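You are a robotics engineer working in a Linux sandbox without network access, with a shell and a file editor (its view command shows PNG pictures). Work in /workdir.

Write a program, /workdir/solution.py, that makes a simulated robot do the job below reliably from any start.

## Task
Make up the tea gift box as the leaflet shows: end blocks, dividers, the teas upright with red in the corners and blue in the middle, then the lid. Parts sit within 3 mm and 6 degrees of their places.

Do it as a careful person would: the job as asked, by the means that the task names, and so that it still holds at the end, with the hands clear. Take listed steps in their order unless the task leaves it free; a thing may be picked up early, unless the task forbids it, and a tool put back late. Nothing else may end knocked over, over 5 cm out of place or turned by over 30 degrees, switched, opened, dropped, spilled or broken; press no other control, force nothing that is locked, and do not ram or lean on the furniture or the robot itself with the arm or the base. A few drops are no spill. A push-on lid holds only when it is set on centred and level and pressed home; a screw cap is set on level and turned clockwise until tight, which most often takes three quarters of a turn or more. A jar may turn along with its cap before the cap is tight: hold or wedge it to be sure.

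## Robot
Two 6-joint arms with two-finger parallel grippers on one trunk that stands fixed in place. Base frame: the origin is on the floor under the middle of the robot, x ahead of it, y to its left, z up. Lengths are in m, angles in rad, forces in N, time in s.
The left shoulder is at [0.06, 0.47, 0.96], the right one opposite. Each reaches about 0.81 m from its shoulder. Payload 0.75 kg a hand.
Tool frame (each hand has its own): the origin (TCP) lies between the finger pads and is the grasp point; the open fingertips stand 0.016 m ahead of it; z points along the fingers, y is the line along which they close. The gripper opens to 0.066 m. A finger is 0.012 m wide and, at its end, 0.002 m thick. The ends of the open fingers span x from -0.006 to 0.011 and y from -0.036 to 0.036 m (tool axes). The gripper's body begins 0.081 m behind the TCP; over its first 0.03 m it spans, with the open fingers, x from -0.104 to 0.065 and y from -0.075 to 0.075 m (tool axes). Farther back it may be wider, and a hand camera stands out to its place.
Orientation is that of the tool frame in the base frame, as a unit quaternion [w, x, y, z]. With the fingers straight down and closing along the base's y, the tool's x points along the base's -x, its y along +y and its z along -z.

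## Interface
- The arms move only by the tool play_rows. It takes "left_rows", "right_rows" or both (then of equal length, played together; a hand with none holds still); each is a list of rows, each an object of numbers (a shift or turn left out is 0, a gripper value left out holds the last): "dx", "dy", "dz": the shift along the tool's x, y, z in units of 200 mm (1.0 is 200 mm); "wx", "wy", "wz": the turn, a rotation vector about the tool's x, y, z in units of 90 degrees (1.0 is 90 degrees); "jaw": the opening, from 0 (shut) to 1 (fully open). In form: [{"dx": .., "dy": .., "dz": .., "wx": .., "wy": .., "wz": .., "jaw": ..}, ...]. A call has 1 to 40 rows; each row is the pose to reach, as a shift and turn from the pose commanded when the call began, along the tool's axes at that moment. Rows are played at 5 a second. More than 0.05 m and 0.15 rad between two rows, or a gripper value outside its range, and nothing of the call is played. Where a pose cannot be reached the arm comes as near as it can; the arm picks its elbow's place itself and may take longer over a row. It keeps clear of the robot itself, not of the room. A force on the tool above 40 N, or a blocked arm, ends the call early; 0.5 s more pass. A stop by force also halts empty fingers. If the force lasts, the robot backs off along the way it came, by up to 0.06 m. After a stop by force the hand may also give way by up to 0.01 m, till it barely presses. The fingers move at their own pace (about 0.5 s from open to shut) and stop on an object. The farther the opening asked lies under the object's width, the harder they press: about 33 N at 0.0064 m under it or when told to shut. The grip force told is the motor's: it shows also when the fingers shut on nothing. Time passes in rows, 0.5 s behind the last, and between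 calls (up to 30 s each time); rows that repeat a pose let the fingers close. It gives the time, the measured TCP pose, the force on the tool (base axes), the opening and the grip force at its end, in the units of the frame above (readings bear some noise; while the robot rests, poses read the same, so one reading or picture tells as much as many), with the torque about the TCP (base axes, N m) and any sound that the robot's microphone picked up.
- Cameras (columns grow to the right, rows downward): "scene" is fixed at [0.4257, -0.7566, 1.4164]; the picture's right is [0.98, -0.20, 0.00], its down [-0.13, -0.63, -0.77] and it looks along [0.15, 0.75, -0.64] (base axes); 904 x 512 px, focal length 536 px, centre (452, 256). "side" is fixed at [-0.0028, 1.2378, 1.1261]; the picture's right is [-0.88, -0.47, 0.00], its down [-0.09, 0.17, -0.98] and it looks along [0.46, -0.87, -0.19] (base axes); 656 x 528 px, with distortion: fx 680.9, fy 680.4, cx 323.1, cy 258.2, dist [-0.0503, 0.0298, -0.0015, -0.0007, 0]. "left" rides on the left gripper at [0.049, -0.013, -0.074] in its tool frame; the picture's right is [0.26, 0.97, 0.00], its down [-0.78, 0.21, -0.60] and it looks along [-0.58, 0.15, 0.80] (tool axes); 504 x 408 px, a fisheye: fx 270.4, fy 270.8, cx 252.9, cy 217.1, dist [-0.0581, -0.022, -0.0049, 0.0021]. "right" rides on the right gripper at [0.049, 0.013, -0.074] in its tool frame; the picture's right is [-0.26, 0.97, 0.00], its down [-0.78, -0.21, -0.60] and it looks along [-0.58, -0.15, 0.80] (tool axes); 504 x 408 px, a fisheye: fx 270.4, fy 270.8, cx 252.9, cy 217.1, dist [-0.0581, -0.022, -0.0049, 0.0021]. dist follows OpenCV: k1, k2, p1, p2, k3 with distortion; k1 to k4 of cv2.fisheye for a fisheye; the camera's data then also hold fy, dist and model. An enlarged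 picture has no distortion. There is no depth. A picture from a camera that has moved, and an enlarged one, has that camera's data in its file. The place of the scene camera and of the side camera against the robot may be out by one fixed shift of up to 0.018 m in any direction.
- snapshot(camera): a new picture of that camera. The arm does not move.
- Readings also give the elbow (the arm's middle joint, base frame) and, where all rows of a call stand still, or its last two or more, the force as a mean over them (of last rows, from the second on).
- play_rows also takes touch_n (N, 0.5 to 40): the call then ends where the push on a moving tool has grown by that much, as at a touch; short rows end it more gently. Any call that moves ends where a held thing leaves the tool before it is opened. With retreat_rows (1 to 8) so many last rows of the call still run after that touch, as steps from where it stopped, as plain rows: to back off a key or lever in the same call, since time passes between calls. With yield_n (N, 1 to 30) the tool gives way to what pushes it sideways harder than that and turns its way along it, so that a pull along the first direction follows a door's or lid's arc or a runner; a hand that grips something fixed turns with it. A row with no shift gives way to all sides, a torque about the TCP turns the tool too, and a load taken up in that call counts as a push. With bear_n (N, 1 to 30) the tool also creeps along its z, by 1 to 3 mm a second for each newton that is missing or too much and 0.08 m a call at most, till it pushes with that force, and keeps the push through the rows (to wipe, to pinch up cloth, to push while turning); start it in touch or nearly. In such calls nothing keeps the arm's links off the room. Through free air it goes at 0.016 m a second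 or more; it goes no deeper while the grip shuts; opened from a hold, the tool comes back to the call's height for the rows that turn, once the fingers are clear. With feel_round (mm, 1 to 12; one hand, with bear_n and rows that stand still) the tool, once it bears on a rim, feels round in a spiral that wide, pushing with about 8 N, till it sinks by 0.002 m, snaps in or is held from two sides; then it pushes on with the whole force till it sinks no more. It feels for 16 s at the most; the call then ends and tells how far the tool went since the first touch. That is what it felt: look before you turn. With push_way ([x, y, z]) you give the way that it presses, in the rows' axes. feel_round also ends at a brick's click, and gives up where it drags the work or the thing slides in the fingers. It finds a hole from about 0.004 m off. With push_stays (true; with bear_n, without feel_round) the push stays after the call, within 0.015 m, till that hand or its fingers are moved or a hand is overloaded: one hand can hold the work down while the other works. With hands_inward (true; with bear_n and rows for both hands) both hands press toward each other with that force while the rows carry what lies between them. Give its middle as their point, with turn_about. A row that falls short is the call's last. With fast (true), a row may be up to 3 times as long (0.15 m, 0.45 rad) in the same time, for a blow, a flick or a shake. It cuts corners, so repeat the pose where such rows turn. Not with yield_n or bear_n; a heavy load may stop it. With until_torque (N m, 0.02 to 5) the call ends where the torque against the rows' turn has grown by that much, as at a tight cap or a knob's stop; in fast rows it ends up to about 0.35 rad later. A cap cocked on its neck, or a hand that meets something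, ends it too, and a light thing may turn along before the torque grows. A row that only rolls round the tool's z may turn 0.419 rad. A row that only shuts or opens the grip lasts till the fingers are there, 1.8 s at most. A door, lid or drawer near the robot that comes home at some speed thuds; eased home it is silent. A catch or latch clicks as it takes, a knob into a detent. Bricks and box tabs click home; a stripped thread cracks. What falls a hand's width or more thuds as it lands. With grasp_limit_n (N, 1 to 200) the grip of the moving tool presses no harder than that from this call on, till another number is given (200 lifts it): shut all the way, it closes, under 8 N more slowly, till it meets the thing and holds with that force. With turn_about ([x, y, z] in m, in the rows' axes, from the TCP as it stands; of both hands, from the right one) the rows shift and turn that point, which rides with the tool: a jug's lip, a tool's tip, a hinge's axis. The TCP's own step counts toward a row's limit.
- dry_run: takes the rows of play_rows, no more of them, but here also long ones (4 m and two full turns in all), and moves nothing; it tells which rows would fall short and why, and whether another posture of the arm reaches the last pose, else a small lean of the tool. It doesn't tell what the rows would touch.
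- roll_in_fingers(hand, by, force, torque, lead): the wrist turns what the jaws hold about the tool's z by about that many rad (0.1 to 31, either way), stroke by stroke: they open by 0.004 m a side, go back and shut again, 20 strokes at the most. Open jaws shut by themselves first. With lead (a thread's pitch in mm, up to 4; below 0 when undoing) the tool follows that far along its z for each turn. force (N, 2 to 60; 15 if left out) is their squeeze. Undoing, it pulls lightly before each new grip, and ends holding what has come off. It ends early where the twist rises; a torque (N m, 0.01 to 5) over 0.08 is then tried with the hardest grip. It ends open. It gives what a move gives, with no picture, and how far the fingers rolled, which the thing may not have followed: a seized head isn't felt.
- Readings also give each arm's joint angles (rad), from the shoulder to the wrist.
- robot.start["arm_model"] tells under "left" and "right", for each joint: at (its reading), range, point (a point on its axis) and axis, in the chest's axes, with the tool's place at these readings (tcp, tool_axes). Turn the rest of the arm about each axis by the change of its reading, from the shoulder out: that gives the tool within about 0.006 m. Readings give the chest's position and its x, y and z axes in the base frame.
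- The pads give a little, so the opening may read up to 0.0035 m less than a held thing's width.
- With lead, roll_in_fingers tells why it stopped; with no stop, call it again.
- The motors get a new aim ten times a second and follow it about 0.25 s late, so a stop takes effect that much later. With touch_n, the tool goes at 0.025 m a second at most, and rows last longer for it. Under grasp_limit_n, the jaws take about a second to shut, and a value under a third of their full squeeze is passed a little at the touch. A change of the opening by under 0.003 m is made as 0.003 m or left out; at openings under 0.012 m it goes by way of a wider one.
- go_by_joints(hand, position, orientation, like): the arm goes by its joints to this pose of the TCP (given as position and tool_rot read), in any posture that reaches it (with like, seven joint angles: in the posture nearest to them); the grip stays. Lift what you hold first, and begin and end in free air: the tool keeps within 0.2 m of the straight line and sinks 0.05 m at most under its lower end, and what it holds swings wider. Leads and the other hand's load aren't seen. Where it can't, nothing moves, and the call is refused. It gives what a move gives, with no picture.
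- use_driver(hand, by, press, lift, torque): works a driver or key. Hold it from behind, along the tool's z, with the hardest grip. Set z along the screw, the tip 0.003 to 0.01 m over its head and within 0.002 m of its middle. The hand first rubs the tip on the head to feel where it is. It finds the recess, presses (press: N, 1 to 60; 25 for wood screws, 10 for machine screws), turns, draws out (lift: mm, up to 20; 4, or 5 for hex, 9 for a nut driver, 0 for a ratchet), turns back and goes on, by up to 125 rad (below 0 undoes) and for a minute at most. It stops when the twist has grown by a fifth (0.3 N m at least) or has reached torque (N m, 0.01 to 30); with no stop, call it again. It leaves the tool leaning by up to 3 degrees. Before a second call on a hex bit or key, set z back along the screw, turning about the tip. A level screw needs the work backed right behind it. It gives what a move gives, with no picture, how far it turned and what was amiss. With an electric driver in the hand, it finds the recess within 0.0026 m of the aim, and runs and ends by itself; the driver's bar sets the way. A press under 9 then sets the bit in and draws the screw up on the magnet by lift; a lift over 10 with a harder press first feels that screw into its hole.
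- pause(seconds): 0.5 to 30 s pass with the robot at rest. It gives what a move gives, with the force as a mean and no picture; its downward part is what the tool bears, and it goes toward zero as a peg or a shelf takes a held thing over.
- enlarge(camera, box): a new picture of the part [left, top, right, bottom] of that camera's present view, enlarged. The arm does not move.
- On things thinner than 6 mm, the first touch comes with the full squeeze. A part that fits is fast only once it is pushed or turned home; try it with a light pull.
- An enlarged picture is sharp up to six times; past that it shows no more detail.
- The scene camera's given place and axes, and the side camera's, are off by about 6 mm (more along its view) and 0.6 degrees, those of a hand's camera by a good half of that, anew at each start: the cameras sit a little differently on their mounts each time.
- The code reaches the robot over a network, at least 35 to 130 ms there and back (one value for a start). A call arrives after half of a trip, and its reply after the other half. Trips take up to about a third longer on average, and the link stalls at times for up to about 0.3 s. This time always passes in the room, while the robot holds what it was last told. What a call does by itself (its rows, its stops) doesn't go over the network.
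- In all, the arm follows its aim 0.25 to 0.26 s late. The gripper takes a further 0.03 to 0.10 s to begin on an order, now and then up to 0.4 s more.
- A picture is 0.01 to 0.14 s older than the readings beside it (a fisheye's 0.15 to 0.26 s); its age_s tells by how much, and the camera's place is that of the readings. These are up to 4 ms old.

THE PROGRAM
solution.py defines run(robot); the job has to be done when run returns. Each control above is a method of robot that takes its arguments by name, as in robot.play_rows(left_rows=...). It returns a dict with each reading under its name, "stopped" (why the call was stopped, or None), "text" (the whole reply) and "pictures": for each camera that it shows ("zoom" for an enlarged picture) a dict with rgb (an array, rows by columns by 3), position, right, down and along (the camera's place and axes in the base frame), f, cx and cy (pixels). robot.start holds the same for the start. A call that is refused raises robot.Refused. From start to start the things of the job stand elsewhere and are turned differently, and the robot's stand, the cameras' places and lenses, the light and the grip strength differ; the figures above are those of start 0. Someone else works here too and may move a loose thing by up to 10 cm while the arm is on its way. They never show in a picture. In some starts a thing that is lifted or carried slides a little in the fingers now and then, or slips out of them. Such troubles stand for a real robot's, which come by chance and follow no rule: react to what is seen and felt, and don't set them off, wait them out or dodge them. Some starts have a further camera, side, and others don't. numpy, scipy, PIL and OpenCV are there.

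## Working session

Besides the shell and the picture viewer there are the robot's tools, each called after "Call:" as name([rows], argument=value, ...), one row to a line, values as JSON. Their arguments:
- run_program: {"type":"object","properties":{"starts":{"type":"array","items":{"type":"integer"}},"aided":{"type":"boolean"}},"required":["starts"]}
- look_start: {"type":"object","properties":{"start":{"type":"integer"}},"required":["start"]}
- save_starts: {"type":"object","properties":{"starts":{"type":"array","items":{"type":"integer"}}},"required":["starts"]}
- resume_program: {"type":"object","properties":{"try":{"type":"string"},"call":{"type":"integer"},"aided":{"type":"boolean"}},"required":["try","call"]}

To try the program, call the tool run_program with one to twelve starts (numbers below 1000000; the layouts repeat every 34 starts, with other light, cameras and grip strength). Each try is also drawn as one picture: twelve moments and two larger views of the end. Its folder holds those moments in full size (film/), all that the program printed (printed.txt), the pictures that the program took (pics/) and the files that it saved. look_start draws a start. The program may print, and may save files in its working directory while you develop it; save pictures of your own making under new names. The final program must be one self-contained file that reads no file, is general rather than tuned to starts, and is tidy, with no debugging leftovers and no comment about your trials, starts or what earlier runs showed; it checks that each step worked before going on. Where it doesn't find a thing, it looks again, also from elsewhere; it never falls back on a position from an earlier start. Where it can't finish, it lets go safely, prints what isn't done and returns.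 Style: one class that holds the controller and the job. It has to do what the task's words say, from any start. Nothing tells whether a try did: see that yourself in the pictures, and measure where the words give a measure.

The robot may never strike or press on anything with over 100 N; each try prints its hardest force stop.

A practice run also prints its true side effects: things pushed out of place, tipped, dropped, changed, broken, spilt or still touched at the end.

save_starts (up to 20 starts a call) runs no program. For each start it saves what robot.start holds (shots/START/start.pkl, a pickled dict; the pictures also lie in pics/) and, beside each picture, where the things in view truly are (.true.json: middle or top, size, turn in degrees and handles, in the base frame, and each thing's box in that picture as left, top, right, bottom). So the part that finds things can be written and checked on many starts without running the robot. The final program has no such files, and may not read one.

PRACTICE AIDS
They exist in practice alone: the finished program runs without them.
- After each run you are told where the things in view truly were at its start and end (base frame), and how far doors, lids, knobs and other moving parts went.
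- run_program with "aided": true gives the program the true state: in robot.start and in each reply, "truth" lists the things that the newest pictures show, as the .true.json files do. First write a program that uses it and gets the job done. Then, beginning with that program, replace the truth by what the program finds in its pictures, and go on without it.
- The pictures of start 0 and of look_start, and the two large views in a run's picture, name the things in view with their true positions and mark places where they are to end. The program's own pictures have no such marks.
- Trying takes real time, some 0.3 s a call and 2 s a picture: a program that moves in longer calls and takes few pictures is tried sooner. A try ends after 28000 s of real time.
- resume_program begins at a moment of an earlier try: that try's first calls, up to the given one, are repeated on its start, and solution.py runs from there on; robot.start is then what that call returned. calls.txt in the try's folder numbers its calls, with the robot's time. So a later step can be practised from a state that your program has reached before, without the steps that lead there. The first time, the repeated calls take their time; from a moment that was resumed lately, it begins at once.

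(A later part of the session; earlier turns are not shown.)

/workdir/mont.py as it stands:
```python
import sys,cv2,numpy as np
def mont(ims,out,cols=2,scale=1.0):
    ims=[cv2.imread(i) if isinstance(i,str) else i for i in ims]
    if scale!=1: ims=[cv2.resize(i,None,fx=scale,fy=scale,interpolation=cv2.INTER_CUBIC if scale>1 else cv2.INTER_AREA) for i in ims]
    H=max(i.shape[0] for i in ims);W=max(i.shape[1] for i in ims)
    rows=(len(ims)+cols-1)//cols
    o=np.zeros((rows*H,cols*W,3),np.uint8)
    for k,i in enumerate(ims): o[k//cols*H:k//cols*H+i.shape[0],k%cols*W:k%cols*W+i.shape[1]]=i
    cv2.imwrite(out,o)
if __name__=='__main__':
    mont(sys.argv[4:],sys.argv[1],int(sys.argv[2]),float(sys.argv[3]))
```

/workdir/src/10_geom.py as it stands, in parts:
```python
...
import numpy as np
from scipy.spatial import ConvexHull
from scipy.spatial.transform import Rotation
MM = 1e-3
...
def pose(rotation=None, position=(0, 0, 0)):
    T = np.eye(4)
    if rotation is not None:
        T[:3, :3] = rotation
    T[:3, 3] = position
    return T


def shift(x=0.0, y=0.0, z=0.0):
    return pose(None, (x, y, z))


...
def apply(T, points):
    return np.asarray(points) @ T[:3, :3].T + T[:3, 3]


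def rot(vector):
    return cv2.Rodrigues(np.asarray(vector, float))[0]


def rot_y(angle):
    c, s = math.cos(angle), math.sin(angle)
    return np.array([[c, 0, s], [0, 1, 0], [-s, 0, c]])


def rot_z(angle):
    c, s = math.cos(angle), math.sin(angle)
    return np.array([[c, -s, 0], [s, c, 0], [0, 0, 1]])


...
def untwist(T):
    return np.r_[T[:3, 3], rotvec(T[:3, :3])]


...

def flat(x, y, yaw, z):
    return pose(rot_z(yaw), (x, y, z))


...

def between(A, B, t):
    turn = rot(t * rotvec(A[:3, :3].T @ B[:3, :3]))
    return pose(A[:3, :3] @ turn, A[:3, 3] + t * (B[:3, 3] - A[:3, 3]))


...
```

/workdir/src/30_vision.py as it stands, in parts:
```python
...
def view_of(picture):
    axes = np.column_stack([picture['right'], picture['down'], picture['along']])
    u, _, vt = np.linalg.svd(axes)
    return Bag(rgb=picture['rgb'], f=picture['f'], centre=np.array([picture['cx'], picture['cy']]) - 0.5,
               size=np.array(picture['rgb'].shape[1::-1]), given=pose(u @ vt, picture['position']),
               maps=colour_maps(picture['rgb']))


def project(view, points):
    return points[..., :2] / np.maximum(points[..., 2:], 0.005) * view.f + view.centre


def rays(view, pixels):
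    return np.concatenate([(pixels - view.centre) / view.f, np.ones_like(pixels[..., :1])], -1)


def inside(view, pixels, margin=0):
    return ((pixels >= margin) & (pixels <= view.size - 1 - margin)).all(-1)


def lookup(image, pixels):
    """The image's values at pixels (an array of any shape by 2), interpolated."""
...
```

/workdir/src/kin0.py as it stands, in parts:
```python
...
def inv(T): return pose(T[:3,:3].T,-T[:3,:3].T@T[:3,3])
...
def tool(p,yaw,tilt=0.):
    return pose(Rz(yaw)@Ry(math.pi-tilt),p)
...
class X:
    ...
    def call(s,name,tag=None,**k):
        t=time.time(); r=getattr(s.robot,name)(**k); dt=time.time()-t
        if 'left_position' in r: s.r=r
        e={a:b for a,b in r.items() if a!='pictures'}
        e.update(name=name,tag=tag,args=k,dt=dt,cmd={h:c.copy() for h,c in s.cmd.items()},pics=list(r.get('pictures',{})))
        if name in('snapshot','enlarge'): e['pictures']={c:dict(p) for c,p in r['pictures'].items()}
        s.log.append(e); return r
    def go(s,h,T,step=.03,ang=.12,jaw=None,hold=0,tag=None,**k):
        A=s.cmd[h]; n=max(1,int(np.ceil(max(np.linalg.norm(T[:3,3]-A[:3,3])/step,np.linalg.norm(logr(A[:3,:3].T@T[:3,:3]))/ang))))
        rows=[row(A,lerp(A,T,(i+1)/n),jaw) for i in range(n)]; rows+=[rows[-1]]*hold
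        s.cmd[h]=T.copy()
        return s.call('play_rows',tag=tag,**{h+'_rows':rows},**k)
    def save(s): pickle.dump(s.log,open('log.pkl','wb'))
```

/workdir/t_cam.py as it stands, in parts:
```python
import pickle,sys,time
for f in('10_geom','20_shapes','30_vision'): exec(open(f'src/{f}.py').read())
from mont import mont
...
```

View /workdir/v/a.png

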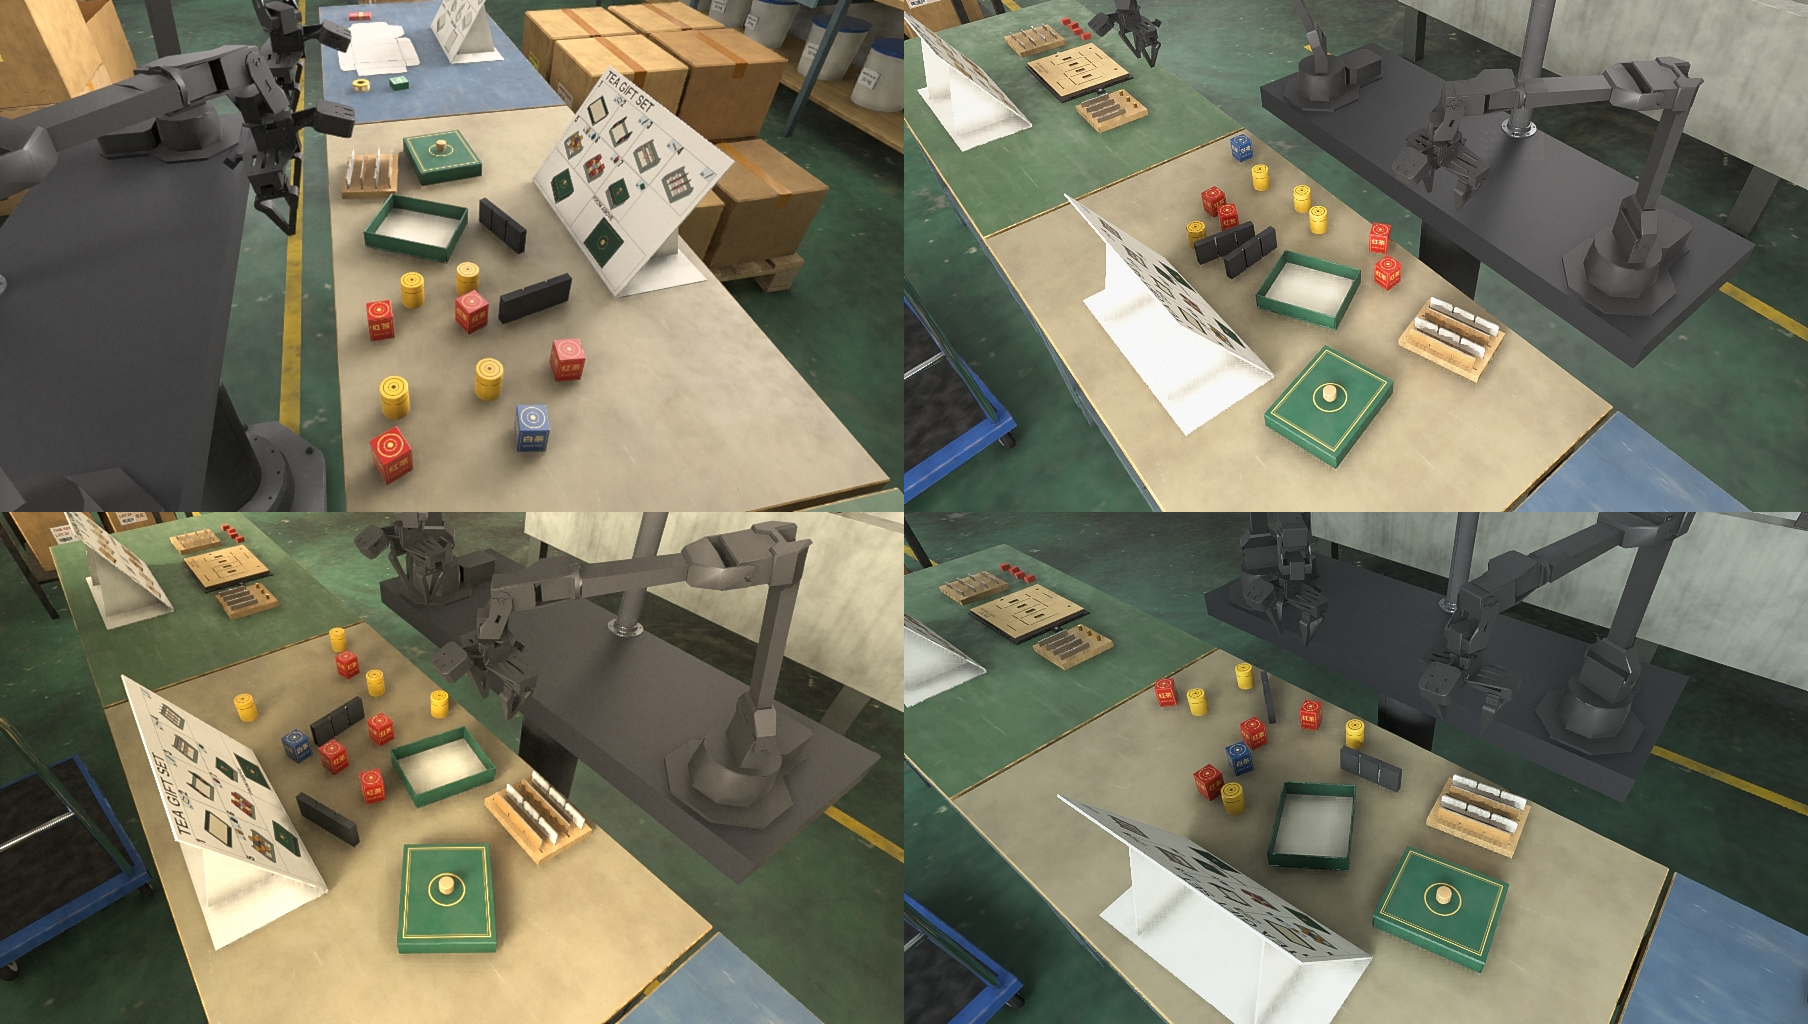

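```bash
cd /workdir; export OMP_NUM_THREADS=1 OPENBLAS_NUM_THREADS=1; cat > t_a.py <<'E'
exec(open('t_cam.py').read().split("if __name__")[0])
from scipy.optimize import least_squares
pk={0:dict(TL=(611,66),TR=(733,160),BR=(617,296),BL=(533,181),RR=(706,281)),1:dict(TR=(161,196),TL=(299,338),BL=(369,377),RL=(281,434),RR=(179,301)),16:dict(TR=(122,164),TL=(177,327),BL=(328,379),RL=(216,437)),18:dict(TR=(154,284),TL=(400,451),BL=(468,447),RR=(196,403))}
V={s:view_of(pickle.load(open(f'shots/{s}/start.pkl','rb'))['pictures']['scene']) for s in pk}
def res(x):
    W,H,D,B=x[:4]; r=[]
    for k,s in enumerate(pk):
        T=flat(*x[4+3*k:7+3*k],.74)
        for n,p in pk[s].items():
            P={'T':(D,0,H),'B':(0,0,0),'R':(B,0,0)}[n[0]]+np.array([0,W/2*(1 if n[1]=='L' else -1),0]); r+=list(project(V[s],apply(inv(V[s].given)@T,P))-p)
    return r
r=least_squares(res,[.36,.25,.15,.18]+[.75,0,0]*4); print(np.round(r.x,3).tolist(),r.fun)
v=V[1]
for p in((1262-904,88),(1633-904,362),(1753-904,241)):
    d=v.given[:3,:3]@rays(v,np.array(p,float)); print(v.given[:3,3]+d*(.833-v.given[2,3])/d[2])
for p in((986-904,236),(1250-904,130),(1612-904,408)):
    d=v.given[:3,:3]@rays(v,np.array(p,float)); print(v.given[:3,3]+d*(.74-v.given[2,3])/d[2])
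E
python3 t_a.py
```

```text
[0.418, 0.253, 0.142, 0.185, 0.852, 0.077, 0.041, 0.687, -0.027, 0.026, 0.73, 0.005, -0.026, 0.74, 0.178, 0.076] [ -2.15   1.73  -0.72   3.75   0.18  -0.22   1.74  -3.25   1.2   -1.81   1.22   2.32 -13.41  -8.08   6.24   1.02   8.34   3.65   0.25   2.25  -0.51  -2.82   3.09   1.25  -2.22  -0.12  -1.43   0.76
   1.1    0.53   0.26  -0.19  -0.21   0.3   -1.53  -0.5 ]
[ 0.19 -0.56  0.83]
[0.23 0.61 0.83]
[-0.22  0.6   0.83]
[ 0.96 -0.57  0.74]
[ 0.26 -0.54  0.74]
[0.27 0.62 0.74]
```

```bash
cd /workdir; cat src/kin0.py > solution.py; cat >> solution.py <<'E'
def run(robot):
    x=X(robot); D=math.pi/180
    try:
        for h,s in(('left',1),('right',-1)):
            for p,yaw,t in(((.43,.10,1.03),0,25),((.33,.08,1.08),0,5),((.33,.36,1.08),0,5),((.45,.38,1.05),0,22)):
                x.go(h,tool([p[0],s*p[1],p[2]],yaw*D,t*D),step=.04,hold=1); x.call('enlarge',camera=h,box=[110,30,400,300])
            x.go(h,tool([.25,s*.6,1.05],0),step=.04)
        r=x.r; x.call('go_by_joints',hand='left',position=[.25,.6,1.06],orientation=[0,0,1,0],tag='joints')
        x.call('play_rows',left_rows=[dict(dz=.1)],tag='down20')
    finally: x.save()
E
```

```text
(no output)
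```

Call:
run_program(starts=[0,3,5,8,10,13,16,18])

```text
start 0: the program ran to its end; ended at 19 s after 20 calls; force stops 0; side effects: none; picture: runs/011_start0/film.png
truly, at the start (base frame, m): tea gift box middle [0.53, 0.131, 0.76], turned -30.0 degrees; grooved end block middle [0.699, 0.091, 0.768], turned 22.0 degrees; grooved end block middle [0.699, -0.129, 0.768], turned -76.0 degrees; long divider middle [0.407, 0.381, 0.768], turned -99.0 degrees; cross divider middle [0.438, 0.376, 0.768], turned -99.0 degrees; long divider middle [0.47, 0.371, 0.768], turned -99.0 degrees; cross divider middle [0.502, 0.366, 0.768], turned -99.0 degrees; little tea carton middle [0.416, -0.375, 0.766], turned -68.0 degrees; tea tube middle [0.593, -0.057, 0.766], turned 158.0 degrees; little tea carton middle [0.705, -0.269, 0.766], turned 84.0 degrees; tea tube middle [0.491, -0.064, 0.766], turned -93.0 degrees; little tea carton middle [0.612, -0.373, 0.766], turned -101.0 degrees; tea tube middle [0.575, -0.281, 0.766], turned 64.0 degrees; little tea carton middle [0.426, -0.125, 0.766], turned 89.0 degrees; tea tube middle [0.431, -0.284, 0.766], turned 129.0 degrees; little tea carton middle [0.582, -0.138, 0.766], turned -157.0 degrees
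truly, at the end (base frame, m): tea gift box middle [0.53, 0.131, 0.76], turned -30.0 degrees; grooved end block middle [0.699, 0.091, 0.768], turned 22.0 degrees; grooved end block middle [0.699, -0.129, 0.768], turned -76.0 degrees; long divider middle [0.407, 0.381, 0.768], turned -99.0 degrees; cross divider middle [0.438, 0.376, 0.768], turned -99.0 degrees; long divider middle [0.47, 0.371, 0.768], turned -99.0 degrees; cross divider middle [0.502, 0.366, 0.768], turned -99.0 degrees; little tea carton middle [0.416, -0.375, 0.766], turned -68.0 degrees; tea tube middle [0.593, -0.057, 0.766], turned 158.0 degrees; little tea carton middle [0.705, -0.269, 0.766], turned 84.0 degrees; tea tube middle [0.491, -0.064, 0.766], turned -93.0 degrees; little tea carton middle [0.612, -0.373, 0.766], turned -101.0 degrees; tea tube middle [0.575, -0.281, 0.766], turned 64.0 degrees; little tea carton middle [0.426, -0.125, 0.766], turned 89.0 degrees; tea tube middle [0.431, -0.284, 0.766], turned 129.0 degrees; little tea carton middle [0.582, -0.138, 0.766], turned -157.0 degrees

start 3: the program ran to its end; ended at 21 s after 20 calls; force stops 0; side effects: none; picture: runs/011_start3/film.png
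truly, at the start (base frame, m): tea gift box middle [0.496, 0.148, 0.76], turned 1.0 degrees; grooved end block middle [0.642, 0.015, 0.768], turned -10.0 degrees; grooved end block middle [0.572, -0.185, 0.768], turned 133.0 degrees; long divider middle [0.387, 0.344, 0.768], turned -94.0 degrees; cross divider middle [0.419, 0.341, 0.768], turned -94.0 degrees; long divider middle [0.451, 0.339, 0.768], turned -94.0 degrees; cross divider middle [0.483, 0.337, 0.768], turned -94.0 degrees; little tea carton middle [0.498, -0.313, 0.766], turned 129.0 degrees; tea tube middle [0.745, -0.338, 0.766], turned 68.0 degrees; little tea carton middle [0.351, -0.356, 0.766], turned 112.0 degrees; tea tube middle [0.515, 0.0, 0.766], turned -156.0 degrees; little tea carton middle [0.617, -0.329, 0.766], turned -168.0 degrees; tea tube middle [0.423, -0.07, 0.766], turned -177.0 degrees; little tea carton middle [0.59, -0.437, 0.766], turned 127.0 degrees; tea tube middle [0.439, -0.21, 0.766], turned 137.0 degrees; little tea carton middle [0.469, -0.48, 0.766], turned 35.0 degrees
truly, at the end (base frame, m): tea gift box middle [0.496, 0.148, 0.76], turned 1.0 degrees; grooved end block middle [0.642, 0.015, 0.768], turned -10.0 degrees; grooved end block middle [0.572, -0.185, 0.768], turned 133.0 degrees; long divider middle [0.387, 0.344, 0.768], turned -94.0 degrees; cross divider middle [0.419, 0.341, 0.768], turned -94.0 degrees; long divider middle [0.451, 0.339, 0.768], turned -94.0 degrees; cross divider middle [0.483, 0.337, 0.768], turned -94.0 degrees; little tea carton middle [0.498, -0.313, 0.766], turned 129.0 degrees; tea tube middle [0.745, -0.338, 0.766], turned 68.0 degrees; little tea carton middle [0.351, -0.356, 0.766], turned 112.0 degrees;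 tea tube middle [0.515, 0.0, 0.766], turned -156.0 degrees; little tea carton middle [0.617, -0.329, 0.766], turned -168.0 degrees; tea tube middle [0.423, -0.07, 0.766], turned -177.0 degrees; little tea carton middle [0.59, -0.437, 0.766], turned 127.0 degrees; tea tube middle [0.439, -0.21, 0.766], turned 137.0 degrees; little tea carton middle [0.469, -0.48, 0.766], turned 35.0 degrees

start 5: the program ran to its end; ended at 22 s after 20 calls; force stops 0; side effects: none; picture: runs/011_start5/film.png
truly, at the start (base frame, m): tea gift box middle [0.585, 0.132, 0.76], turned 84.0 degrees; grooved end block middle [0.388, 0.093, 0.768], turned -3.0 degrees; grooved end block middle [0.65, -0.119, 0.768], turned -10.0 degrees; long divider middle [0.341, 0.303, 0.768], turned -92.0 degrees; cross divider middle [0.373, 0.302, 0.768], turned -92.0 degrees; long divider middle [0.405, 0.301, 0.768], turned -92.0 degrees; cross divider middle [0.437, 0.3, 0.768], turned -92.0 degrees; little tea carton middle [0.56, -0.155, 0.766], turned 26.0 degrees; tea tube middle [0.373, -0.132, 0.766], turned -11.0 degrees; little tea carton middle [0.42, -0.325, 0.766], turned 109.0 degrees; tea tube middle [0.426, -0.044, 0.766], turned -81.0 degrees; little tea carton middle [0.694, -0.346, 0.766], turned -37.0 degrees; tea tube middle [0.652, -0.266, 0.766], turned -95.0 degrees; little tea carton middle [0.417, -0.221, 0.766], turned -67.0 degrees; tea tube middle [0.524, -0.257, 0.766], turned 90.0 degrees; little tea carton middle [0.346, -0.044, 0.766], turned -7.0 degrees
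truly, at the end (base frame, m): tea gift box middle [0.585, 0.132, 0.76], turned 84.0 degrees; grooved end block middle [0.388, 0.093, 0.768], turned -3.0 degrees; grooved end block middle [0.65, -0.119, 0.768], turned -10.0 degrees; long divider middle [0.341, 0.303, 0.768], turned -92.0 degrees; cross divider middle [0.373, 0.302, 0.768], turned -92.0 degrees; long divider middle [0.405, 0.301, 0.768], turned -92.0 degrees; cross divider middle [0.437, 0.3, 0.768], turned -92.0 degrees; little tea carton middle [0.56, -0.155, 0.766], turned 26.0 degrees; tea tube middle [0.373, -0.132, 0.766], turned -11.0 degrees; little tea carton middle [0.42, -0.325, 0.766], turned 109.0 degrees; tea tube middle [0.426, -0.044, 0.766], turned -81.0 degrees; little tea carton middle [0.694, -0.346, 0.766], turned -37.0 degrees; tea tube middle [0.652, -0.266, 0.766], turned -95.0 degrees; little tea carton middle [0.417, -0.221, 0.766], turned -67.0 degrees; tea tube middle [0.524, -0.257, 0.766], turned 90.0 degrees; little tea carton middle [0.346, -0.044, 0.766], turned -7.0 degrees

start 8: the program ran to its end; ended at 21 s after 20 calls; force stops 0; side effects: none; picture: runs/011_start8/film.png
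truly, at the start (base frame, m): tea gift box middle [0.583, 0.002, 0.76], turned 105.0 degrees; grooved end block middle [0.407, -0.023, 0.768], turned -160.0 degrees; grooved end block middle [0.609, -0.168, 0.768], turned 94.0 degrees; long divider middle [0.325, 0.177, 0.768], turned -70.0 degrees; cross divider middle [0.355, 0.188, 0.768], turned -70.0 degrees; long divider middle [0.385, 0.199, 0.768], turned -70.0 degrees; cross divider middle [0.415, 0.21, 0.768], turned -70.0 degrees; little tea carton middle [0.558, -0.229, 0.766], turned 173.0 degrees; tea tube middle [0.329, 0.03, 0.766], turned 123.0 degrees; little tea carton middle [0.588, -0.476, 0.766], turned -68.0 degrees; tea tube middle [0.494, -0.494, 0.766], turned 155.0 degrees; little tea carton middle [0.426, -0.149, 0.766], turned 174.0 degrees; tea tube middle [0.352, -0.338, 0.766], turned 123.0 degrees; little tea carton middle [0.349, -0.186, 0.766], turned -161.0 degrees; tea tube middle [0.498, -0.298, 0.766], turned 112.0 degrees; little tea carton middle [0.312, -0.111, 0.766], turned -4.0 degrees
truly, at the end (base frame, m): tea gift box middle [0.583, 0.002, 0.76], turned 105.0 degrees; grooved end block middle [0.407, -0.023, 0.768], turned -160.0 degrees; grooved end block middle [0.609, -0.168, 0.768], turned 94.0 degrees; long divider middle [0.325, 0.177, 0.768], turned -70.0 degrees; cross divider middle [0.355, 0.188, 0.768], turned -70.0 degrees; long divider middle [0.385, 0.199, 0.768], turned -70.0 degrees; cross divider middle [0.415, 0.21, 0.768], turned -70.0 degrees; little tea carton middle [0.558, -0.229, 0.766], turned 173.0 degrees; tea tube middle [0.329, 0.03, 0.766], turned 123.0 degrees; little tea carton middle [0.588, -0.476, 0.766], turned -68.0 degrees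; tea tube middle [0.494, -0.494, 0.766], turned 155.0 degrees; little tea carton middle [0.426, -0.149, 0.766], turned 174.0 degrees; tea tube middle [0.352, -0.338, 0.766], turned 123.0 degrees; little tea carton middle [0.349, -0.186, 0.766], turned -161.0 degrees; tea tube middle [0.498, -0.298, 0.766], turned 112.0 degrees; little tea carton middle [0.312, -0.111, 0.766], turned -4.0 degrees

start 10: the program ran to its end; ended at 20 s after 20 calls; force stops 0; side effects: none; picture: runs/011_start10/film.png
truly, at the start (base frame, m): tea gift box middle [0.587, 0.028, 0.76], turned 83.0 degrees; grooved end block middle [0.459, 0.008, 0.768], turned 179.0 degrees; grooved end block middle [0.548, -0.254, 0.768], turned 25.0 degrees; long divider middle [0.383, 0.307, 0.768], turned -65.0 degrees; cross divider middle [0.412, 0.32, 0.768], turned -65.0 degrees; long divider middle [0.441, 0.334, 0.768], turned -65.0 degrees; cross divider middle [0.47, 0.348, 0.768], turned -65.0 degrees; little tea carton middle [0.374, -0.461, 0.766], turned 153.0 degrees; tea tube middle [0.387, 0.115, 0.766], turned 69.0 degrees; little tea carton middle [0.39, 0.014, 0.766], turned 71.0 degrees; tea tube middle [0.466, -0.158, 0.766], turned 129.0 degrees; little tea carton middle [0.483, -0.489, 0.766], turned -67.0 degrees; tea tube middle [0.347, -0.096, 0.766], turned -8.0 degrees; little tea carton middle [0.689, -0.401, 0.766], turned 88.0 degrees; tea tube middle [0.568, -0.404, 0.766], turned 20.0 degrees; little tea carton middle [0.388, -0.216, 0.766], turned -1.0 degrees
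truly, at the end (base frame, m): tea gift box middle [0.587, 0.028, 0.76], turned 83.0 degrees; grooved end block middle [0.459, 0.008, 0.768], turned 179.0 degrees; grooved end block middle [0.548, -0.254, 0.768], turned 25.0 degrees; long divider middle [0.383, 0.307, 0.768], turned -65.0 degrees; cross divider middle [0.412, 0.32, 0.768], turned -65.0 degrees; long divider middle [0.441, 0.334, 0.768], turned -65.0 degrees; cross divider middle [0.47, 0.348, 0.768], turned -65.0 degrees; little tea carton middle [0.374, -0.461, 0.766], turned 153.0 degrees; tea tube middle [0.387, 0.115, 0.766], turned 69.0 degrees; little tea carton middle [0.39, 0.014, 0.766], turned 71.0 degrees; tea tube middle [0.466, -0.158, 0.766], turned 129.0 degrees; little tea carton middle [0.483, -0.489, 0.766], turned -67.0 degrees; tea tube middle [0.347, -0.096, 0.766], turned -8.0 degrees; little tea carton middle [0.689, -0.401, 0.766], turned 88.0 degrees; tea tube middle [0.568, -0.404, 0.766], turned 20.0 degrees; little tea carton middle [0.388, -0.216, 0.766], turned -1.0 degrees

start 13: the program ran to its end; ended at 22 s after 20 calls; force stops 0; side effects: none; picture: runs/011_start13/film.png
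truly, at the start (base frame, m): tea gift box middle [0.45, 0.135, 0.76], turned 166.0 degrees; grooved end block middle [0.521, -0.015, 0.768], turned -117.0 degrees; grooved end block middle [0.518, -0.326, 0.768], turned 25.0 degrees; long divider middle [0.326, 0.43, 0.768], turned -82.0 degrees; cross divider middle [0.357, 0.434, 0.768], turned -82.0 degrees; long divider middle [0.389, 0.439, 0.768], turned -82.0 degrees; cross divider middle [0.421, 0.443, 0.768], turned -82.0 degrees; little tea carton middle [0.421, -0.333, 0.766], turned -179.0 degrees; tea tube middle [0.397, -0.09, 0.766], turned -116.0 degrees; little tea carton middle [0.645, -0.232, 0.766], turned 131.0 degrees; tea tube middle [0.486, -0.163, 0.766], turned -25.0 degrees; little tea carton middle [0.659, -0.352, 0.766], turned -132.0 degrees; tea tube middle [0.428, -0.233, 0.766], turned 24.0 degrees; little tea carton middle [0.597, -0.143, 0.766], turned -12.0 degrees; tea tube middle [0.353, 0.003, 0.766], turned -89.0 degrees; little tea carton middle [0.311, -0.222, 0.766], turned -46.0 degrees
truly, at the end (base frame, m): tea gift box middle [0.45, 0.135, 0.76], turned 166.0 degrees; grooved end block middle [0.521, -0.015, 0.768], turned -117.0 degrees; grooved end block middle [0.518, -0.326, 0.768], turned 25.0 degrees; long divider middle [0.326, 0.43, 0.768], turned -82.0 degrees; cross divider middle [0.357, 0.434, 0.768], turned -82.0 degrees; long divider middle [0.389, 0.439, 0.768], turned -82.0 degrees; cross divider middle [0.421, 0.443, 0.768], turned -82.0 degrees; little tea carton middle [0.421, -0.333, 0.766], turned -179.0 degrees; tea tube middle [0.397, -0.09, 0.766], turned -116.0 degrees; little tea carton middle [0.645, -0.232, 0.766], turned 131.0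 degrees; tea tube middle [0.486, -0.163, 0.766], turned -25.0 degrees; little tea carton middle [0.659, -0.352, 0.766], turned -132.0 degrees; tea tube middle [0.428, -0.233, 0.766], turned 24.0 degrees; little tea carton middle [0.597, -0.143, 0.766], turned -12.0 degrees; tea tube middle [0.353, 0.003, 0.766], turned -89.0 degrees; little tea carton middle [0.311, -0.222, 0.766], turned -46.0 degrees

start 16: the program ran to its end; ended at 20 s after 20 calls; force stops 0; side effects: none; picture: runs/011_start16/film.png
truly, at the start (base frame, m): tea gift box middle [0.414, 0.074, 0.76], turned 170.0 degrees; grooved end block middle [0.675, 0.074, 0.768], turned 21.0 degrees; grooved end block middle [0.532, -0.173, 0.768], turned -76.0 degrees; long divider middle [0.291, 0.289, 0.768], turned -93.0 degrees; cross divider middle [0.323, 0.287, 0.768], turned -93.0 degrees; long divider middle [0.355, 0.285, 0.768], turned -93.0 degrees; cross divider middle [0.387, 0.284, 0.768], turned -93.0 degrees; little tea carton middle [0.412, -0.367, 0.766], turned 13.0 degrees; tea tube middle [0.688, -0.345, 0.766], turned -107.0 degrees; little tea carton middle [0.565, 0.049, 0.766], turned 72.0 degrees; tea tube middle [0.309, -0.091, 0.766], turned -157.0 degrees; little tea carton middle [0.642, -0.15, 0.766], turned -165.0 degrees; tea tube middle [0.391, -0.253, 0.766], turned 66.0 degrees; little tea carton middle [0.592, -0.073, 0.766], turned -79.0 degrees; tea tube middle [0.378, -0.491, 0.766], turned -90.0 degrees; little tea carton middle [0.466, -0.093, 0.766], turned 6.0 degrees
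truly, at the end (base frame, m): tea gift box middle [0.414, 0.074, 0.76], turned 170.0 degrees; grooved end block middle [0.675, 0.074, 0.768], turned 21.0 degrees; grooved end block middle [0.532, -0.173, 0.768], turned -76.0 degrees; long divider middle [0.291, 0.289, 0.768], turned -93.0 degrees; cross divider middle [0.323, 0.287, 0.768], turned -93.0 degrees; long divider middle [0.355, 0.285, 0.768], turned -93.0 degrees; cross divider middle [0.387, 0.284, 0.768], turned -93.0 degrees; little tea carton middle [0.412, -0.367, 0.766], turned 13.0 degrees; tea tube middle [0.688, -0.345, 0.766], turned -107.0 degrees; little tea carton middle [0.565, 0.049, 0.766], turned 72.0 degrees; tea tube middle [0.309, -0.091, 0.766], turned -157.0 degrees; little tea carton middle [0.642, -0.15, 0.766], turned -165.0 degrees; tea tube middle [0.391, -0.253, 0.766], turned 66.0 degrees; little tea carton middle [0.592, -0.073, 0.766], turned -79.0 degrees; tea tube middle [0.378, -0.491, 0.766], turned -90.0 degrees; little tea carton middle [0.466, -0.093, 0.766], turned 6.0 degrees

start 18: the program ran to its end; ended at 20 s after 20 calls; force stops 0; side effects: none; picture: runs/011_start18/film.png
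truly, at the start (base frame, m): tea gift box middle [0.577, 0.152, 0.76], turned -147.0 degrees; grooved end block middle [0.4, 0.154, 0.768], turned -173.0 degrees; grooved end block middle [0.353, -0.187, 0.768], turned 141.0 degrees; long divider middle [0.311, 0.38, 0.768], turned -80.0 degrees; cross divider middle [0.343, 0.385, 0.768], turned -80.0 degrees; long divider middle [0.374, 0.391, 0.768], turned -80.0 degrees; cross divider middle [0.406, 0.396, 0.768], turned -80.0 degrees; little tea carton middle [0.34, -0.06, 0.766], turned 23.0 degrees; tea tube middle [0.325, -0.295, 0.766], turned -104.0 degrees; little tea carton middle [0.49, -0.397, 0.766], turned -133.0 degrees; tea tube middle [0.469, -0.307, 0.766], turned -55.0 degrees; little tea carton middle [0.544, -0.085, 0.766], turned 158.0 degrees; tea tube middle [0.331, 0.062, 0.766], turned -106.0 degrees; little tea carton middle [0.467, -0.12, 0.766], turned 77.0 degrees; tea tube middle [0.63, -0.011, 0.766], turned -126.0 degrees; little tea carton middle [0.629, -0.082, 0.766], turned 85.0 degrees
truly, at the end (base frame, m): tea gift box middle [0.577, 0.152, 0.76], turned -147.0 degrees; grooved end block middle [0.4, 0.154, 0.768], turned -173.0 degrees; grooved end block middle [0.353, -0.187, 0.768], turned 141.0 degrees; long divider middle [0.311, 0.38, 0.768], turned -80.0 degrees; cross divider middle [0.343, 0.385, 0.768], turned -80.0 degrees; long divider middle [0.374, 0.391, 0.768], turned -80.0 degrees; cross divider middle [0.406, 0.396, 0.768], turned -80.0 degrees; little tea carton middle [0.34, -0.06, 0.766], turned 23.0 degrees; tea tube middle [0.325, -0.295, 0.766], turned -104.0 degrees; little tea carton middle [0.49, -0.397, 0.766], turned -133.0 degrees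; tea tube middle [0.469, -0.307, 0.766], turned -55.0 degrees; little tea carton middle [0.544, -0.085, 0.766], turned 158.0 degrees; tea tube middle [0.331, 0.062, 0.766], turned -106.0 degrees; little tea carton middle [0.467, -0.12, 0.766], turned 77.0 degrees; tea tube middle [0.63, -0.011, 0.766], turned -126.0 degrees; little tea carton middle [0.629, -0.082, 0.766], turned 85.0 degrees
```

```bash
cd /workdir; export OMP_NUM_THREADS=1 OPENBLAS_NUM_THREADS=1; cat > t_a.py <<'E'
exec(open('t_cam.py').read().split("if __name__")[0])
ims=[]
for s in(0,8,16):
    log=pickle.load(open(f'runs/011_start{s}/log.pkl','rb'))
    ims+=[e['pictures']['zoom']['rgb'][:,:,::-1] for e in log if e['name']=='enlarge']
    for e in log[-2:]: print(e['tag'],e['time'],e['left_position'],e['stopped'])
mont(ims,'v/a.png',6,.5)
E
python3 t_a.py
```

```text
joints 18.7 [0.2489, 0.5992, 1.0514] None
down20 19.4 [0.2497, 0.6004, 1.0388] None
joints 19.8 [0.2481, 0.5985, 1.0539] None
down20 20.6 [0.2493, 0.5997, 1.041] None
joints 19.1 [0.2481, 0.599, 1.0543] None
down20 19.8 [0.2498, 0.5998, 1.0404] None
```

View /workdir/v/a.png

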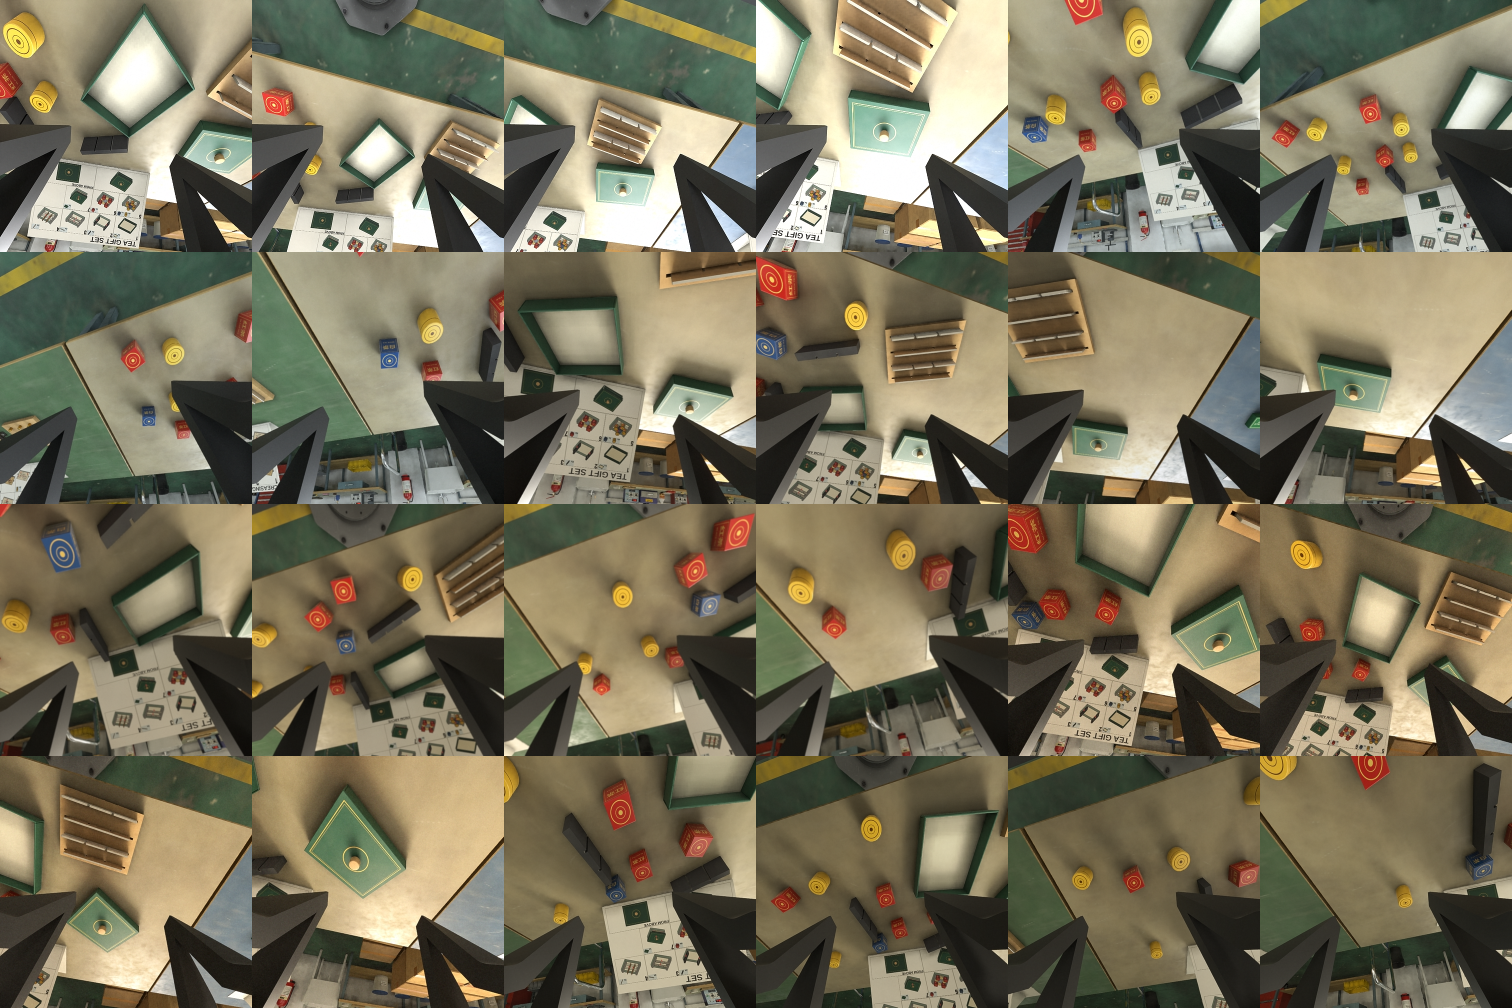

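```bash
cd /workdir; mkdir -p old; cp src/*.py old/; mv src/kin0.py old/; sed -i "s#src/{f}.py#old/{f}.py#" t_cam.py
python3 - <<'E'
s=open('src/10_geom.py').read()
s=s.replace("from scipy.spatial import ConvexHull","from scipy.linalg import block_diag\nfrom scipy.spatial import ConvexHull")
s=s.replace('''def flat(x, y, yaw, z):''','''def flat(x, y, yaw, z=0.0):''')
s=s.replace('''def between(A, B, t):''','''def lean_of(T):
    return math.acos(min(1.0, T[2, 2]))


def between(A, B, t):''')
open('src/10_geom.py','w').write(s)
E
cat > src/15_arm.py <<'E'
# ---------------------------------------------------------------- an arm, seen from its shoulder
# Joints: waist, shoulder, elbow, forearm roll, wrist pitch, wrist roll.

UPPER_ARM, BEND, FOREARM, WRIST = math.hypot(0.3, 0.06), math.atan2(0.06, 0.3), 0.3, 0.1997
JOINT_LOW = np.array([-2.0, -1.2, 0.52, -1.5, 0.2, -2.95])
JOINT_HIGH = np.array([2.0, 1.15, 2.7, 1.5, 2.1, 2.95])
PINCH = shift(4 * MM, 0, 16 * MM)           # the middle between the fingertips, in the tool's frame
JAW_SPAN = 66 * MM


def arm_pose(q):
    """The tool's pose at these joint angles, and its twist for a turn of each joint."""
    waist = rot_z(q[0])
    fore = waist @ rot_y(q[1] + q[2])
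    rolled = fore @ rot_z(q[3])
    R = rolled @ rot_y(q[4]) @ rot_z(q[5])
    elbow = waist @ rot_y(q[1] + BEND)[:, 2] * UPPER_ARM
    wrist = elbow + fore[:, 2] * FOREARM
    tool = wrist + R[:, 2] * WRIST
    axes = np.array([waist[:, 2], waist[:, 1], waist[:, 1], fore[:, 2], rolled[:, 1], R[:, 2]])
    levers = tool - np.array([np.zeros(3), np.zeros(3), elbow, wrist, wrist, wrist])
    return pose(R, tool), np.hstack([np.cross(axes, levers) @ R, axes @ R]).T


def arm_joints(T):
    """The joint angles for one tool pose or an array of them; beyond reach the arm is straight."""
    x, y, z = np.moveaxis(T[..., :3, 3] - T[..., :3, 2] * WRIST, -1, 0)
    waist, out = np.arctan2(y, x), np.hypot(x, y)
    cosine = np.clip((out ** 2 + z ** 2 - UPPER_ARM ** 2 - FOREARM ** 2) / (2 * UPPER_ARM * FOREARM), -1, 1)
    elbow = np.arccos(cosine)
    upper = np.arctan2(out, z) - np.arctan2(FOREARM * np.sin(elbow), UPPER_ARM + FOREARM * cosine)
    ca, sa, cf, sf = (f(a)[..., None] for a in (waist, upper + elbow) for f in (np.cos, np.sin))
    radial = ca * T[..., 0, :3] + sa * T[..., 1, :3]
    across = ca * T[..., 1, :3] - sa * T[..., 0, :3]
    under, ahead = cf * radial - sf * T[..., 2, :3], sf * radial + cf * T[..., 2, :3]
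    return np.stack([waist, upper - BEND, elbow + BEND, np.arctan2(across[..., 2], under[..., 2]),
                     np.arccos(np.clip(ahead[..., 2], -1, 1)), np.arctan2(ahead[..., 1], -ahead[..., 0])], -1)


def pointing(yaw, tilt=0.0, lean=0.0):
    """A tool that points down, tilted toward yaw about the line of its jaws and leaning along it."""
    return pose(rot_z(yaw) @ rot((lean, 0, 0)) @ rot_y(math.pi - tilt))


E
cat > src/20_shapes.py <<'E'
# ---------------------------------------------------------------- shapes of the parts
# A shape is a set of convex solids, for occlusion, and of the edges that a camera sees.
# Its origin is in the middle of its foot. Measures are in millimetres until shape() is done.

NONE, GREEN, RED, YELLOW, BLUE, DARK, WHITE, WOOD, HAND = range(9)


def extrude(outline, axis, low, high):
    """Corners and edges of a flat outline drawn out along an axis."""
    a, b = (np.insert(np.array(outline, float), axis, level, axis=1) for level in (low, high))
    edges = np.concatenate([np.stack([a, np.roll(a, 1, 0)], 1), np.stack([b, np.roll(b, 1, 0)], 1),
                            np.stack([a, b], 1)])
    return np.vstack([a, b]), edges


def rectangle(x, y):
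    return [(-x, -y), (x, -y), (x, y), (-x, y)]


def circle(radius, count=24):
    angles = np.arange(count) * 2 * math.pi / count
    return radius * np.c_[np.cos(angles), np.sin(angles)]


def cuboid(xs, ys, zs):
    return np.array([(x, y, z) for x in xs for y in ys for z in zs], float)


def shape(solids, edges=(), drums=(), top=None, repeats=2):
    """solids: (corners, colour); edges: arrays of end points; drums: (radius, low, high).

    top is the height at which it is known by its outline; it looks the same `repeats` times a turn.
    """
    planes = []
    for corners, _ in solids:
        faces = ConvexHull(corners * MM).equations
        planes.append(faces[np.unique(np.round(faces, 6) + 0.0, axis=0, return_index=True)[1]])
    corners = np.vstack([c for c, _ in solids]) * MM
    low, high = corners.min(0), corners.max(0)
    return Bag(planes=np.vstack(planes), starts=np.cumsum([0] + [len(p) for p in planes[:-1]]),
               colours=np.array([c for _, c in solids]), low=low, high=high, repeats=repeats,
               middle=(low + high) / 2, radius=np.linalg.norm(high - low) / 2,
               edges=np.concatenate(edges) * MM if len(edges) else np.zeros((0, 2, 3)),
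               drums=np.array(drums).reshape(-1, 3) * MM, top=high[2] if top is None else top * MM,
               solids=solids)


def box_shape(x=88.5, y=72.5, height=40.0, wall=2.5, floor=4.0):
    solids = []
    for s in (-1, 1):
        solids += [(cuboid((-x, x), (s * y, s * (y - wall)), (0, height)), GREEN),
                   (cuboid((s * x, s * (x - wall)), (-y, y), (0, height)), GREEN)]
    solids.append((cuboid((-x + wall, x - wall), (-y + wall, y - wall), (0, floor)), WHITE))
    return shape(solids, [extrude(rectangle(x, y), 2, 0, height)[1],
                          extrude(rectangle(x - wall, y - wall), 2, floor, height)[1]])


def block_shape(x=8.0, y=68.5, height=56.0, at=23.5, groove=1.9, depth=5.7):
    """The grooves are in the face at +x."""
    outline = [(-x, y), (-x, -y), (x, -y)]
    for c in (-at, at):
        outline += [(x, c - groove), (x - depth, c - groove), (x - depth, c + groove), (x, c + groove)]
    solids = [(cuboid((-x, x - depth), (-y, y), (0, height)), DARK)]
    solids += [(cuboid((x - depth, x), ys, (0, height)), DARK)
               for ys in ((-y, -at - groove), (groove - at, at - groove), (at + groove, y))]
    return shape(solids, [extrude(outline + [(x, y)], 2, 0, height)[1]], repeats=1)


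def divider_shape(x, slots_up, colour, y=1.5, height=36.0, at=23.5, slot=1.8, bevel=2.0):
    """It runs along x; two slots reach half way in from the top or from the bottom."""
    def place(points):
        return [(a, b if slots_up else height - b) for a, b in points]

    half, solids = height / 2, []
    outline = [(x - bevel, height), (x, height - bevel), (x, bevel), (x - bevel, 0),
               (bevel - x, 0), (-x, bevel), (-x, height - bevel), (bevel - x, height)]
    solids.append(place([(x, half), (x, bevel), (x - bevel, 0), (bevel - x, 0), (-x, bevel), (-x, half)]))
    for c in (-at, at):
        outline += [(c - slot - bevel, height), (c - slot, height - bevel), (c - slot, half),
                    (c + slot, half), (c + slot, height - bevel), (c + slot + bevel, height)]
    for a, b in ((-x, -at - slot), (slot - at, at - slot), (at + slot, x)):
        solids.append(place([(a, half), (a, height - bevel), (a + bevel, height),
                             (b - bevel, height), (b, height - bevel), (b, half)]))
    return shape([(extrude(s, 1, -y, y)[0], colour) for s in solids], [extrude(place(outline), 1, -y, y)[1]])


def carton_shape(colour, half=20.5, height=52.5):
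    corners, edges = extrude(rectangle(half, half), 2, 0, height)
    return shape([(corners, colour)], [edges], repeats=4)


def tube_shape(radius=20.5, height=52.5):
    return shape([(extrude(circle(radius), 2, 0, height)[0], YELLOW)], drums=[(radius, 0, height)], repeats=24)


def lid_shape(x=92.5, y=76.2, height=36.0, knob=11.0, top=58.0):
    corners, edges = extrude(rectangle(x, y), 2, 0, height)
    return shape([(corners, GREEN), (extrude(circle(knob, 16), 2, height, top)[0], WOOD)],
                 [edges], [(knob, height, top)], top=height)


def rack_shape(dividers=(), x=85.0, y=62.5, height=18.0):
    """dividers: (shape, offset from the rack's origin) of those that are to count as part of it."""
    corners, edges = extrude(rectangle(x, y), 2, 0, height)
    solids = [(corners, WOOD)] + [(c + at / MM, colour) for form, at in dividers for c, colour in form.solids]
    return shape(solids, [edges] + [(form.edges + at) / MM for form, at in dividers], repeats=1)


def leaflet_shape(y=209.0, height=253.0, back=142.0):
    """Its origin is in the middle of its front foot."""
    corners, _ = extrude([(0, 0), (back, height), (back + 3, height), (back + 3, 0)], 1, -y, y)
    front = corners[[0, 1, 5, 4]]
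    return shape([(corners, WHITE)], [np.stack([front, np.roll(front, 1, 0)], 1)], top=0.0, repeats=1)


def fingers_shape(opening, colour=HAND):
    """Both fingers, in the frame of the pinch. They are wedges that meet at their tips."""
    solids, edges = [], []
    for side in (-1, 1):
        def level(h, xs, outer):
            return [(x, side * (opening / MM / 2 + y), -h) for x in xs for y in (0.098 * h, outer)]

        tip, knee, waist = (level(h, (-5.1 - 0.357 * h, 5.1 + 0.194 * h), 1.25 + 0.452 * h) for h in (0, 46, 54))
        root = waist + level(66, (-28, 26), 31) + level(76, (-28, 27), 31) + level(97, (-20, 20), 31)
        solids += [(np.array(tip + waist), colour), (np.array(root), colour)]
        edges += list(zip(tip, knee)) + [(tip[0], tip[2]), (tip[2], tip[3])]
    return shape(solids, [np.array(edges)])


SHAPES = {'box': box_shape(), 'lid': lid_shape(), 'rack': rack_shape(), 'leaflet': leaflet_shape(),
          'block': block_shape(), 'long': divider_shape(74.0, True, WHITE),
          'cross': divider_shape(68.5, False, WOOD), 'red': carton_shape(RED), 'blue': carton_shape(BLUE),
          'yellow': tube_shape()}
RACK_PLACES = [(kind, np.array([0, (k - 1.5) * 32, 10]) * MM) for k, kind in enumerate(['long', 'cross'] * 2)]
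FULL_RACK = rack_shape([(SHAPES[kind], at) for kind, at in RACK_PLACES])


E
cat > t_a.py <<'E'
import pickle,sys,time
for f in('10_geom','15_arm','20_shapes','30_vision'): exec(open(f'src/{f}.py').read())
np.set_printoptions(precision=2,suppress=True,linewidth=200)
q=np.array([.3,.2,1.2,.3,1.1,-.7]); T,J=arm_pose(q); print(arm_joints(T)-q, np.abs(np.array([untwist(inv(T)@arm_pose(q+1e-6*e)[0])/1e-6 for e in np.eye(6)]).T-J).max())
for s in(0,3,5,8,10,13,16,18):
    log=pickle.load(open(f'runs/011_start{s}/log.pkl','rb')); P=[e['pictures']['zoom'] for e in log if e['name']=='enlarge']
    for h in(0,1):
        px=[]; o=[]
        for p in P[4*h:4*h+4]:
            v=view_of(p); X,Y=np.meshgrid(np.arange(.38,.65,.01),np.arange(-.5,.5,.01)); U=project(v,apply(inv(v.given),np.dstack([X,Y,X*0+.74]))).reshape(-1,2); U=U[inside(v,U)&(U[:,1]<250)]
            c=lookup(v.rgb,U).astype(float); c=c[c.max(1)<235]; px.append(c); o.append(np.median(c[:,[0,2]]/(c[:,1:2]+1),0))
        c=np.vstack(px); f=np.median([p['rgb'][400:440,20:40].reshape(-1,3) if 0 else p['rgb'][470:500,5:25].reshape(-1,3) for p in P[4*h:4*h+4]],(0,1))
        print(s,h,np.median(c,0),np.median(c[:,[0,2]]/(c[:,1:2]+1),0),np.array(o).ravel(),'finger',f)
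E
export OMP_NUM_THREADS=1 OPENBLAS_NUM_THREADS=1; python3 t_a.py
```

```text
[ 0.  0. -0. -0.  0.  0.] 2.1217708129350754e-07
0 0 [158. 147. 118.] [1.06 0.81] [1.06 0.8  1.06 0.81 1.06 0.81 1.05 0.81] finger [133. 134. 134.]
0 1 [149. 141. 116.] [1.02 0.83] [1.03 0.82 1.01 0.83 1.03 0.84 1.02 0.83] finger [126.5 119.  113. ]
3 0 [131. 123.  98.] [1.05 0.8 ] [1.04 0.8  1.05 0.79 1.05 0.8  1.04 0.84] finger [23. 23. 22.]
3 1 [133. 129. 108.] [0.99 0.85] [0.99 0.84 0.98 0.84 1.   0.85 1.   0.85] finger [87. 77. 66.]
5 0 [137. 120.  91.] [1.13 0.75] [1.13 0.76 1.16 0.74 1.14 0.75 1.12 0.76] finger [22. 20. 17.]
5 1 [157. 128.  93.] [1.17 0.73] [1.18 0.73 1.17 0.72 1.19 0.74 1.16 0.74] finger [75. 67. 58.]
8 0 [168. 153. 118.] [1.08 0.76] [1.08 0.78 1.09 0.76 1.1  0.75 1.09 0.76] finger [21. 20. 16.]
8 1 [119. 102.  74.] [1.11 0.73] [1.1  0.73 1.14 0.73 1.12 0.73 1.12 0.72] finger [94.5 92.  77. ]
10 0 [149.5 143.  119. ] [1.02 0.84] [1.01 0.86 1.04 0.81 1.03 0.82 1.02 0.84] finger [38. 40. 42.]
10 1 [131. 119.  94.] [1.07 0.8 ] [1.06 0.8  1.08 0.81 1.07 0.81 1.06 0.81] finger [66. 61. 59.]
13 0 [128. 115.  85.] [1.09 0.74] [1.09 0.75 1.12 0.72 1.06 0.75 1.1  0.73] finger [19. 17. 13.]
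13 1 [123. 108.  82.] [1.11 0.76] [1.11 0.76 1.1  0.75 1.13 0.75 1.1  0.77] finger [79. 83. 68.]
16 0 [127. 117.  82.] [1.14 0.7 ] [1.14 0.7  1.17 0.68 1.15 0.69 1.14 0.7 ] finger [27. 24. 19.]
16 1 [114. 100.  72.] [1.1  0.72] [1.11 0.71 1.08 0.73 1.12 0.71 1.1  0.72] finger [71.  46.5 38. ]
18 0 [108. 111.  93.] [1.   0.82] [1.   0.84 1.02 0.82 1.01 0.82 0.97 0.81] finger [17. 18. 16.]
18 1 [129. 122.  97.] [1.02 0.8 ] [1.02 0.8  1.02 0.8  1.03 0.8  1.02 0.81] finger [69. 71. 70.]
```

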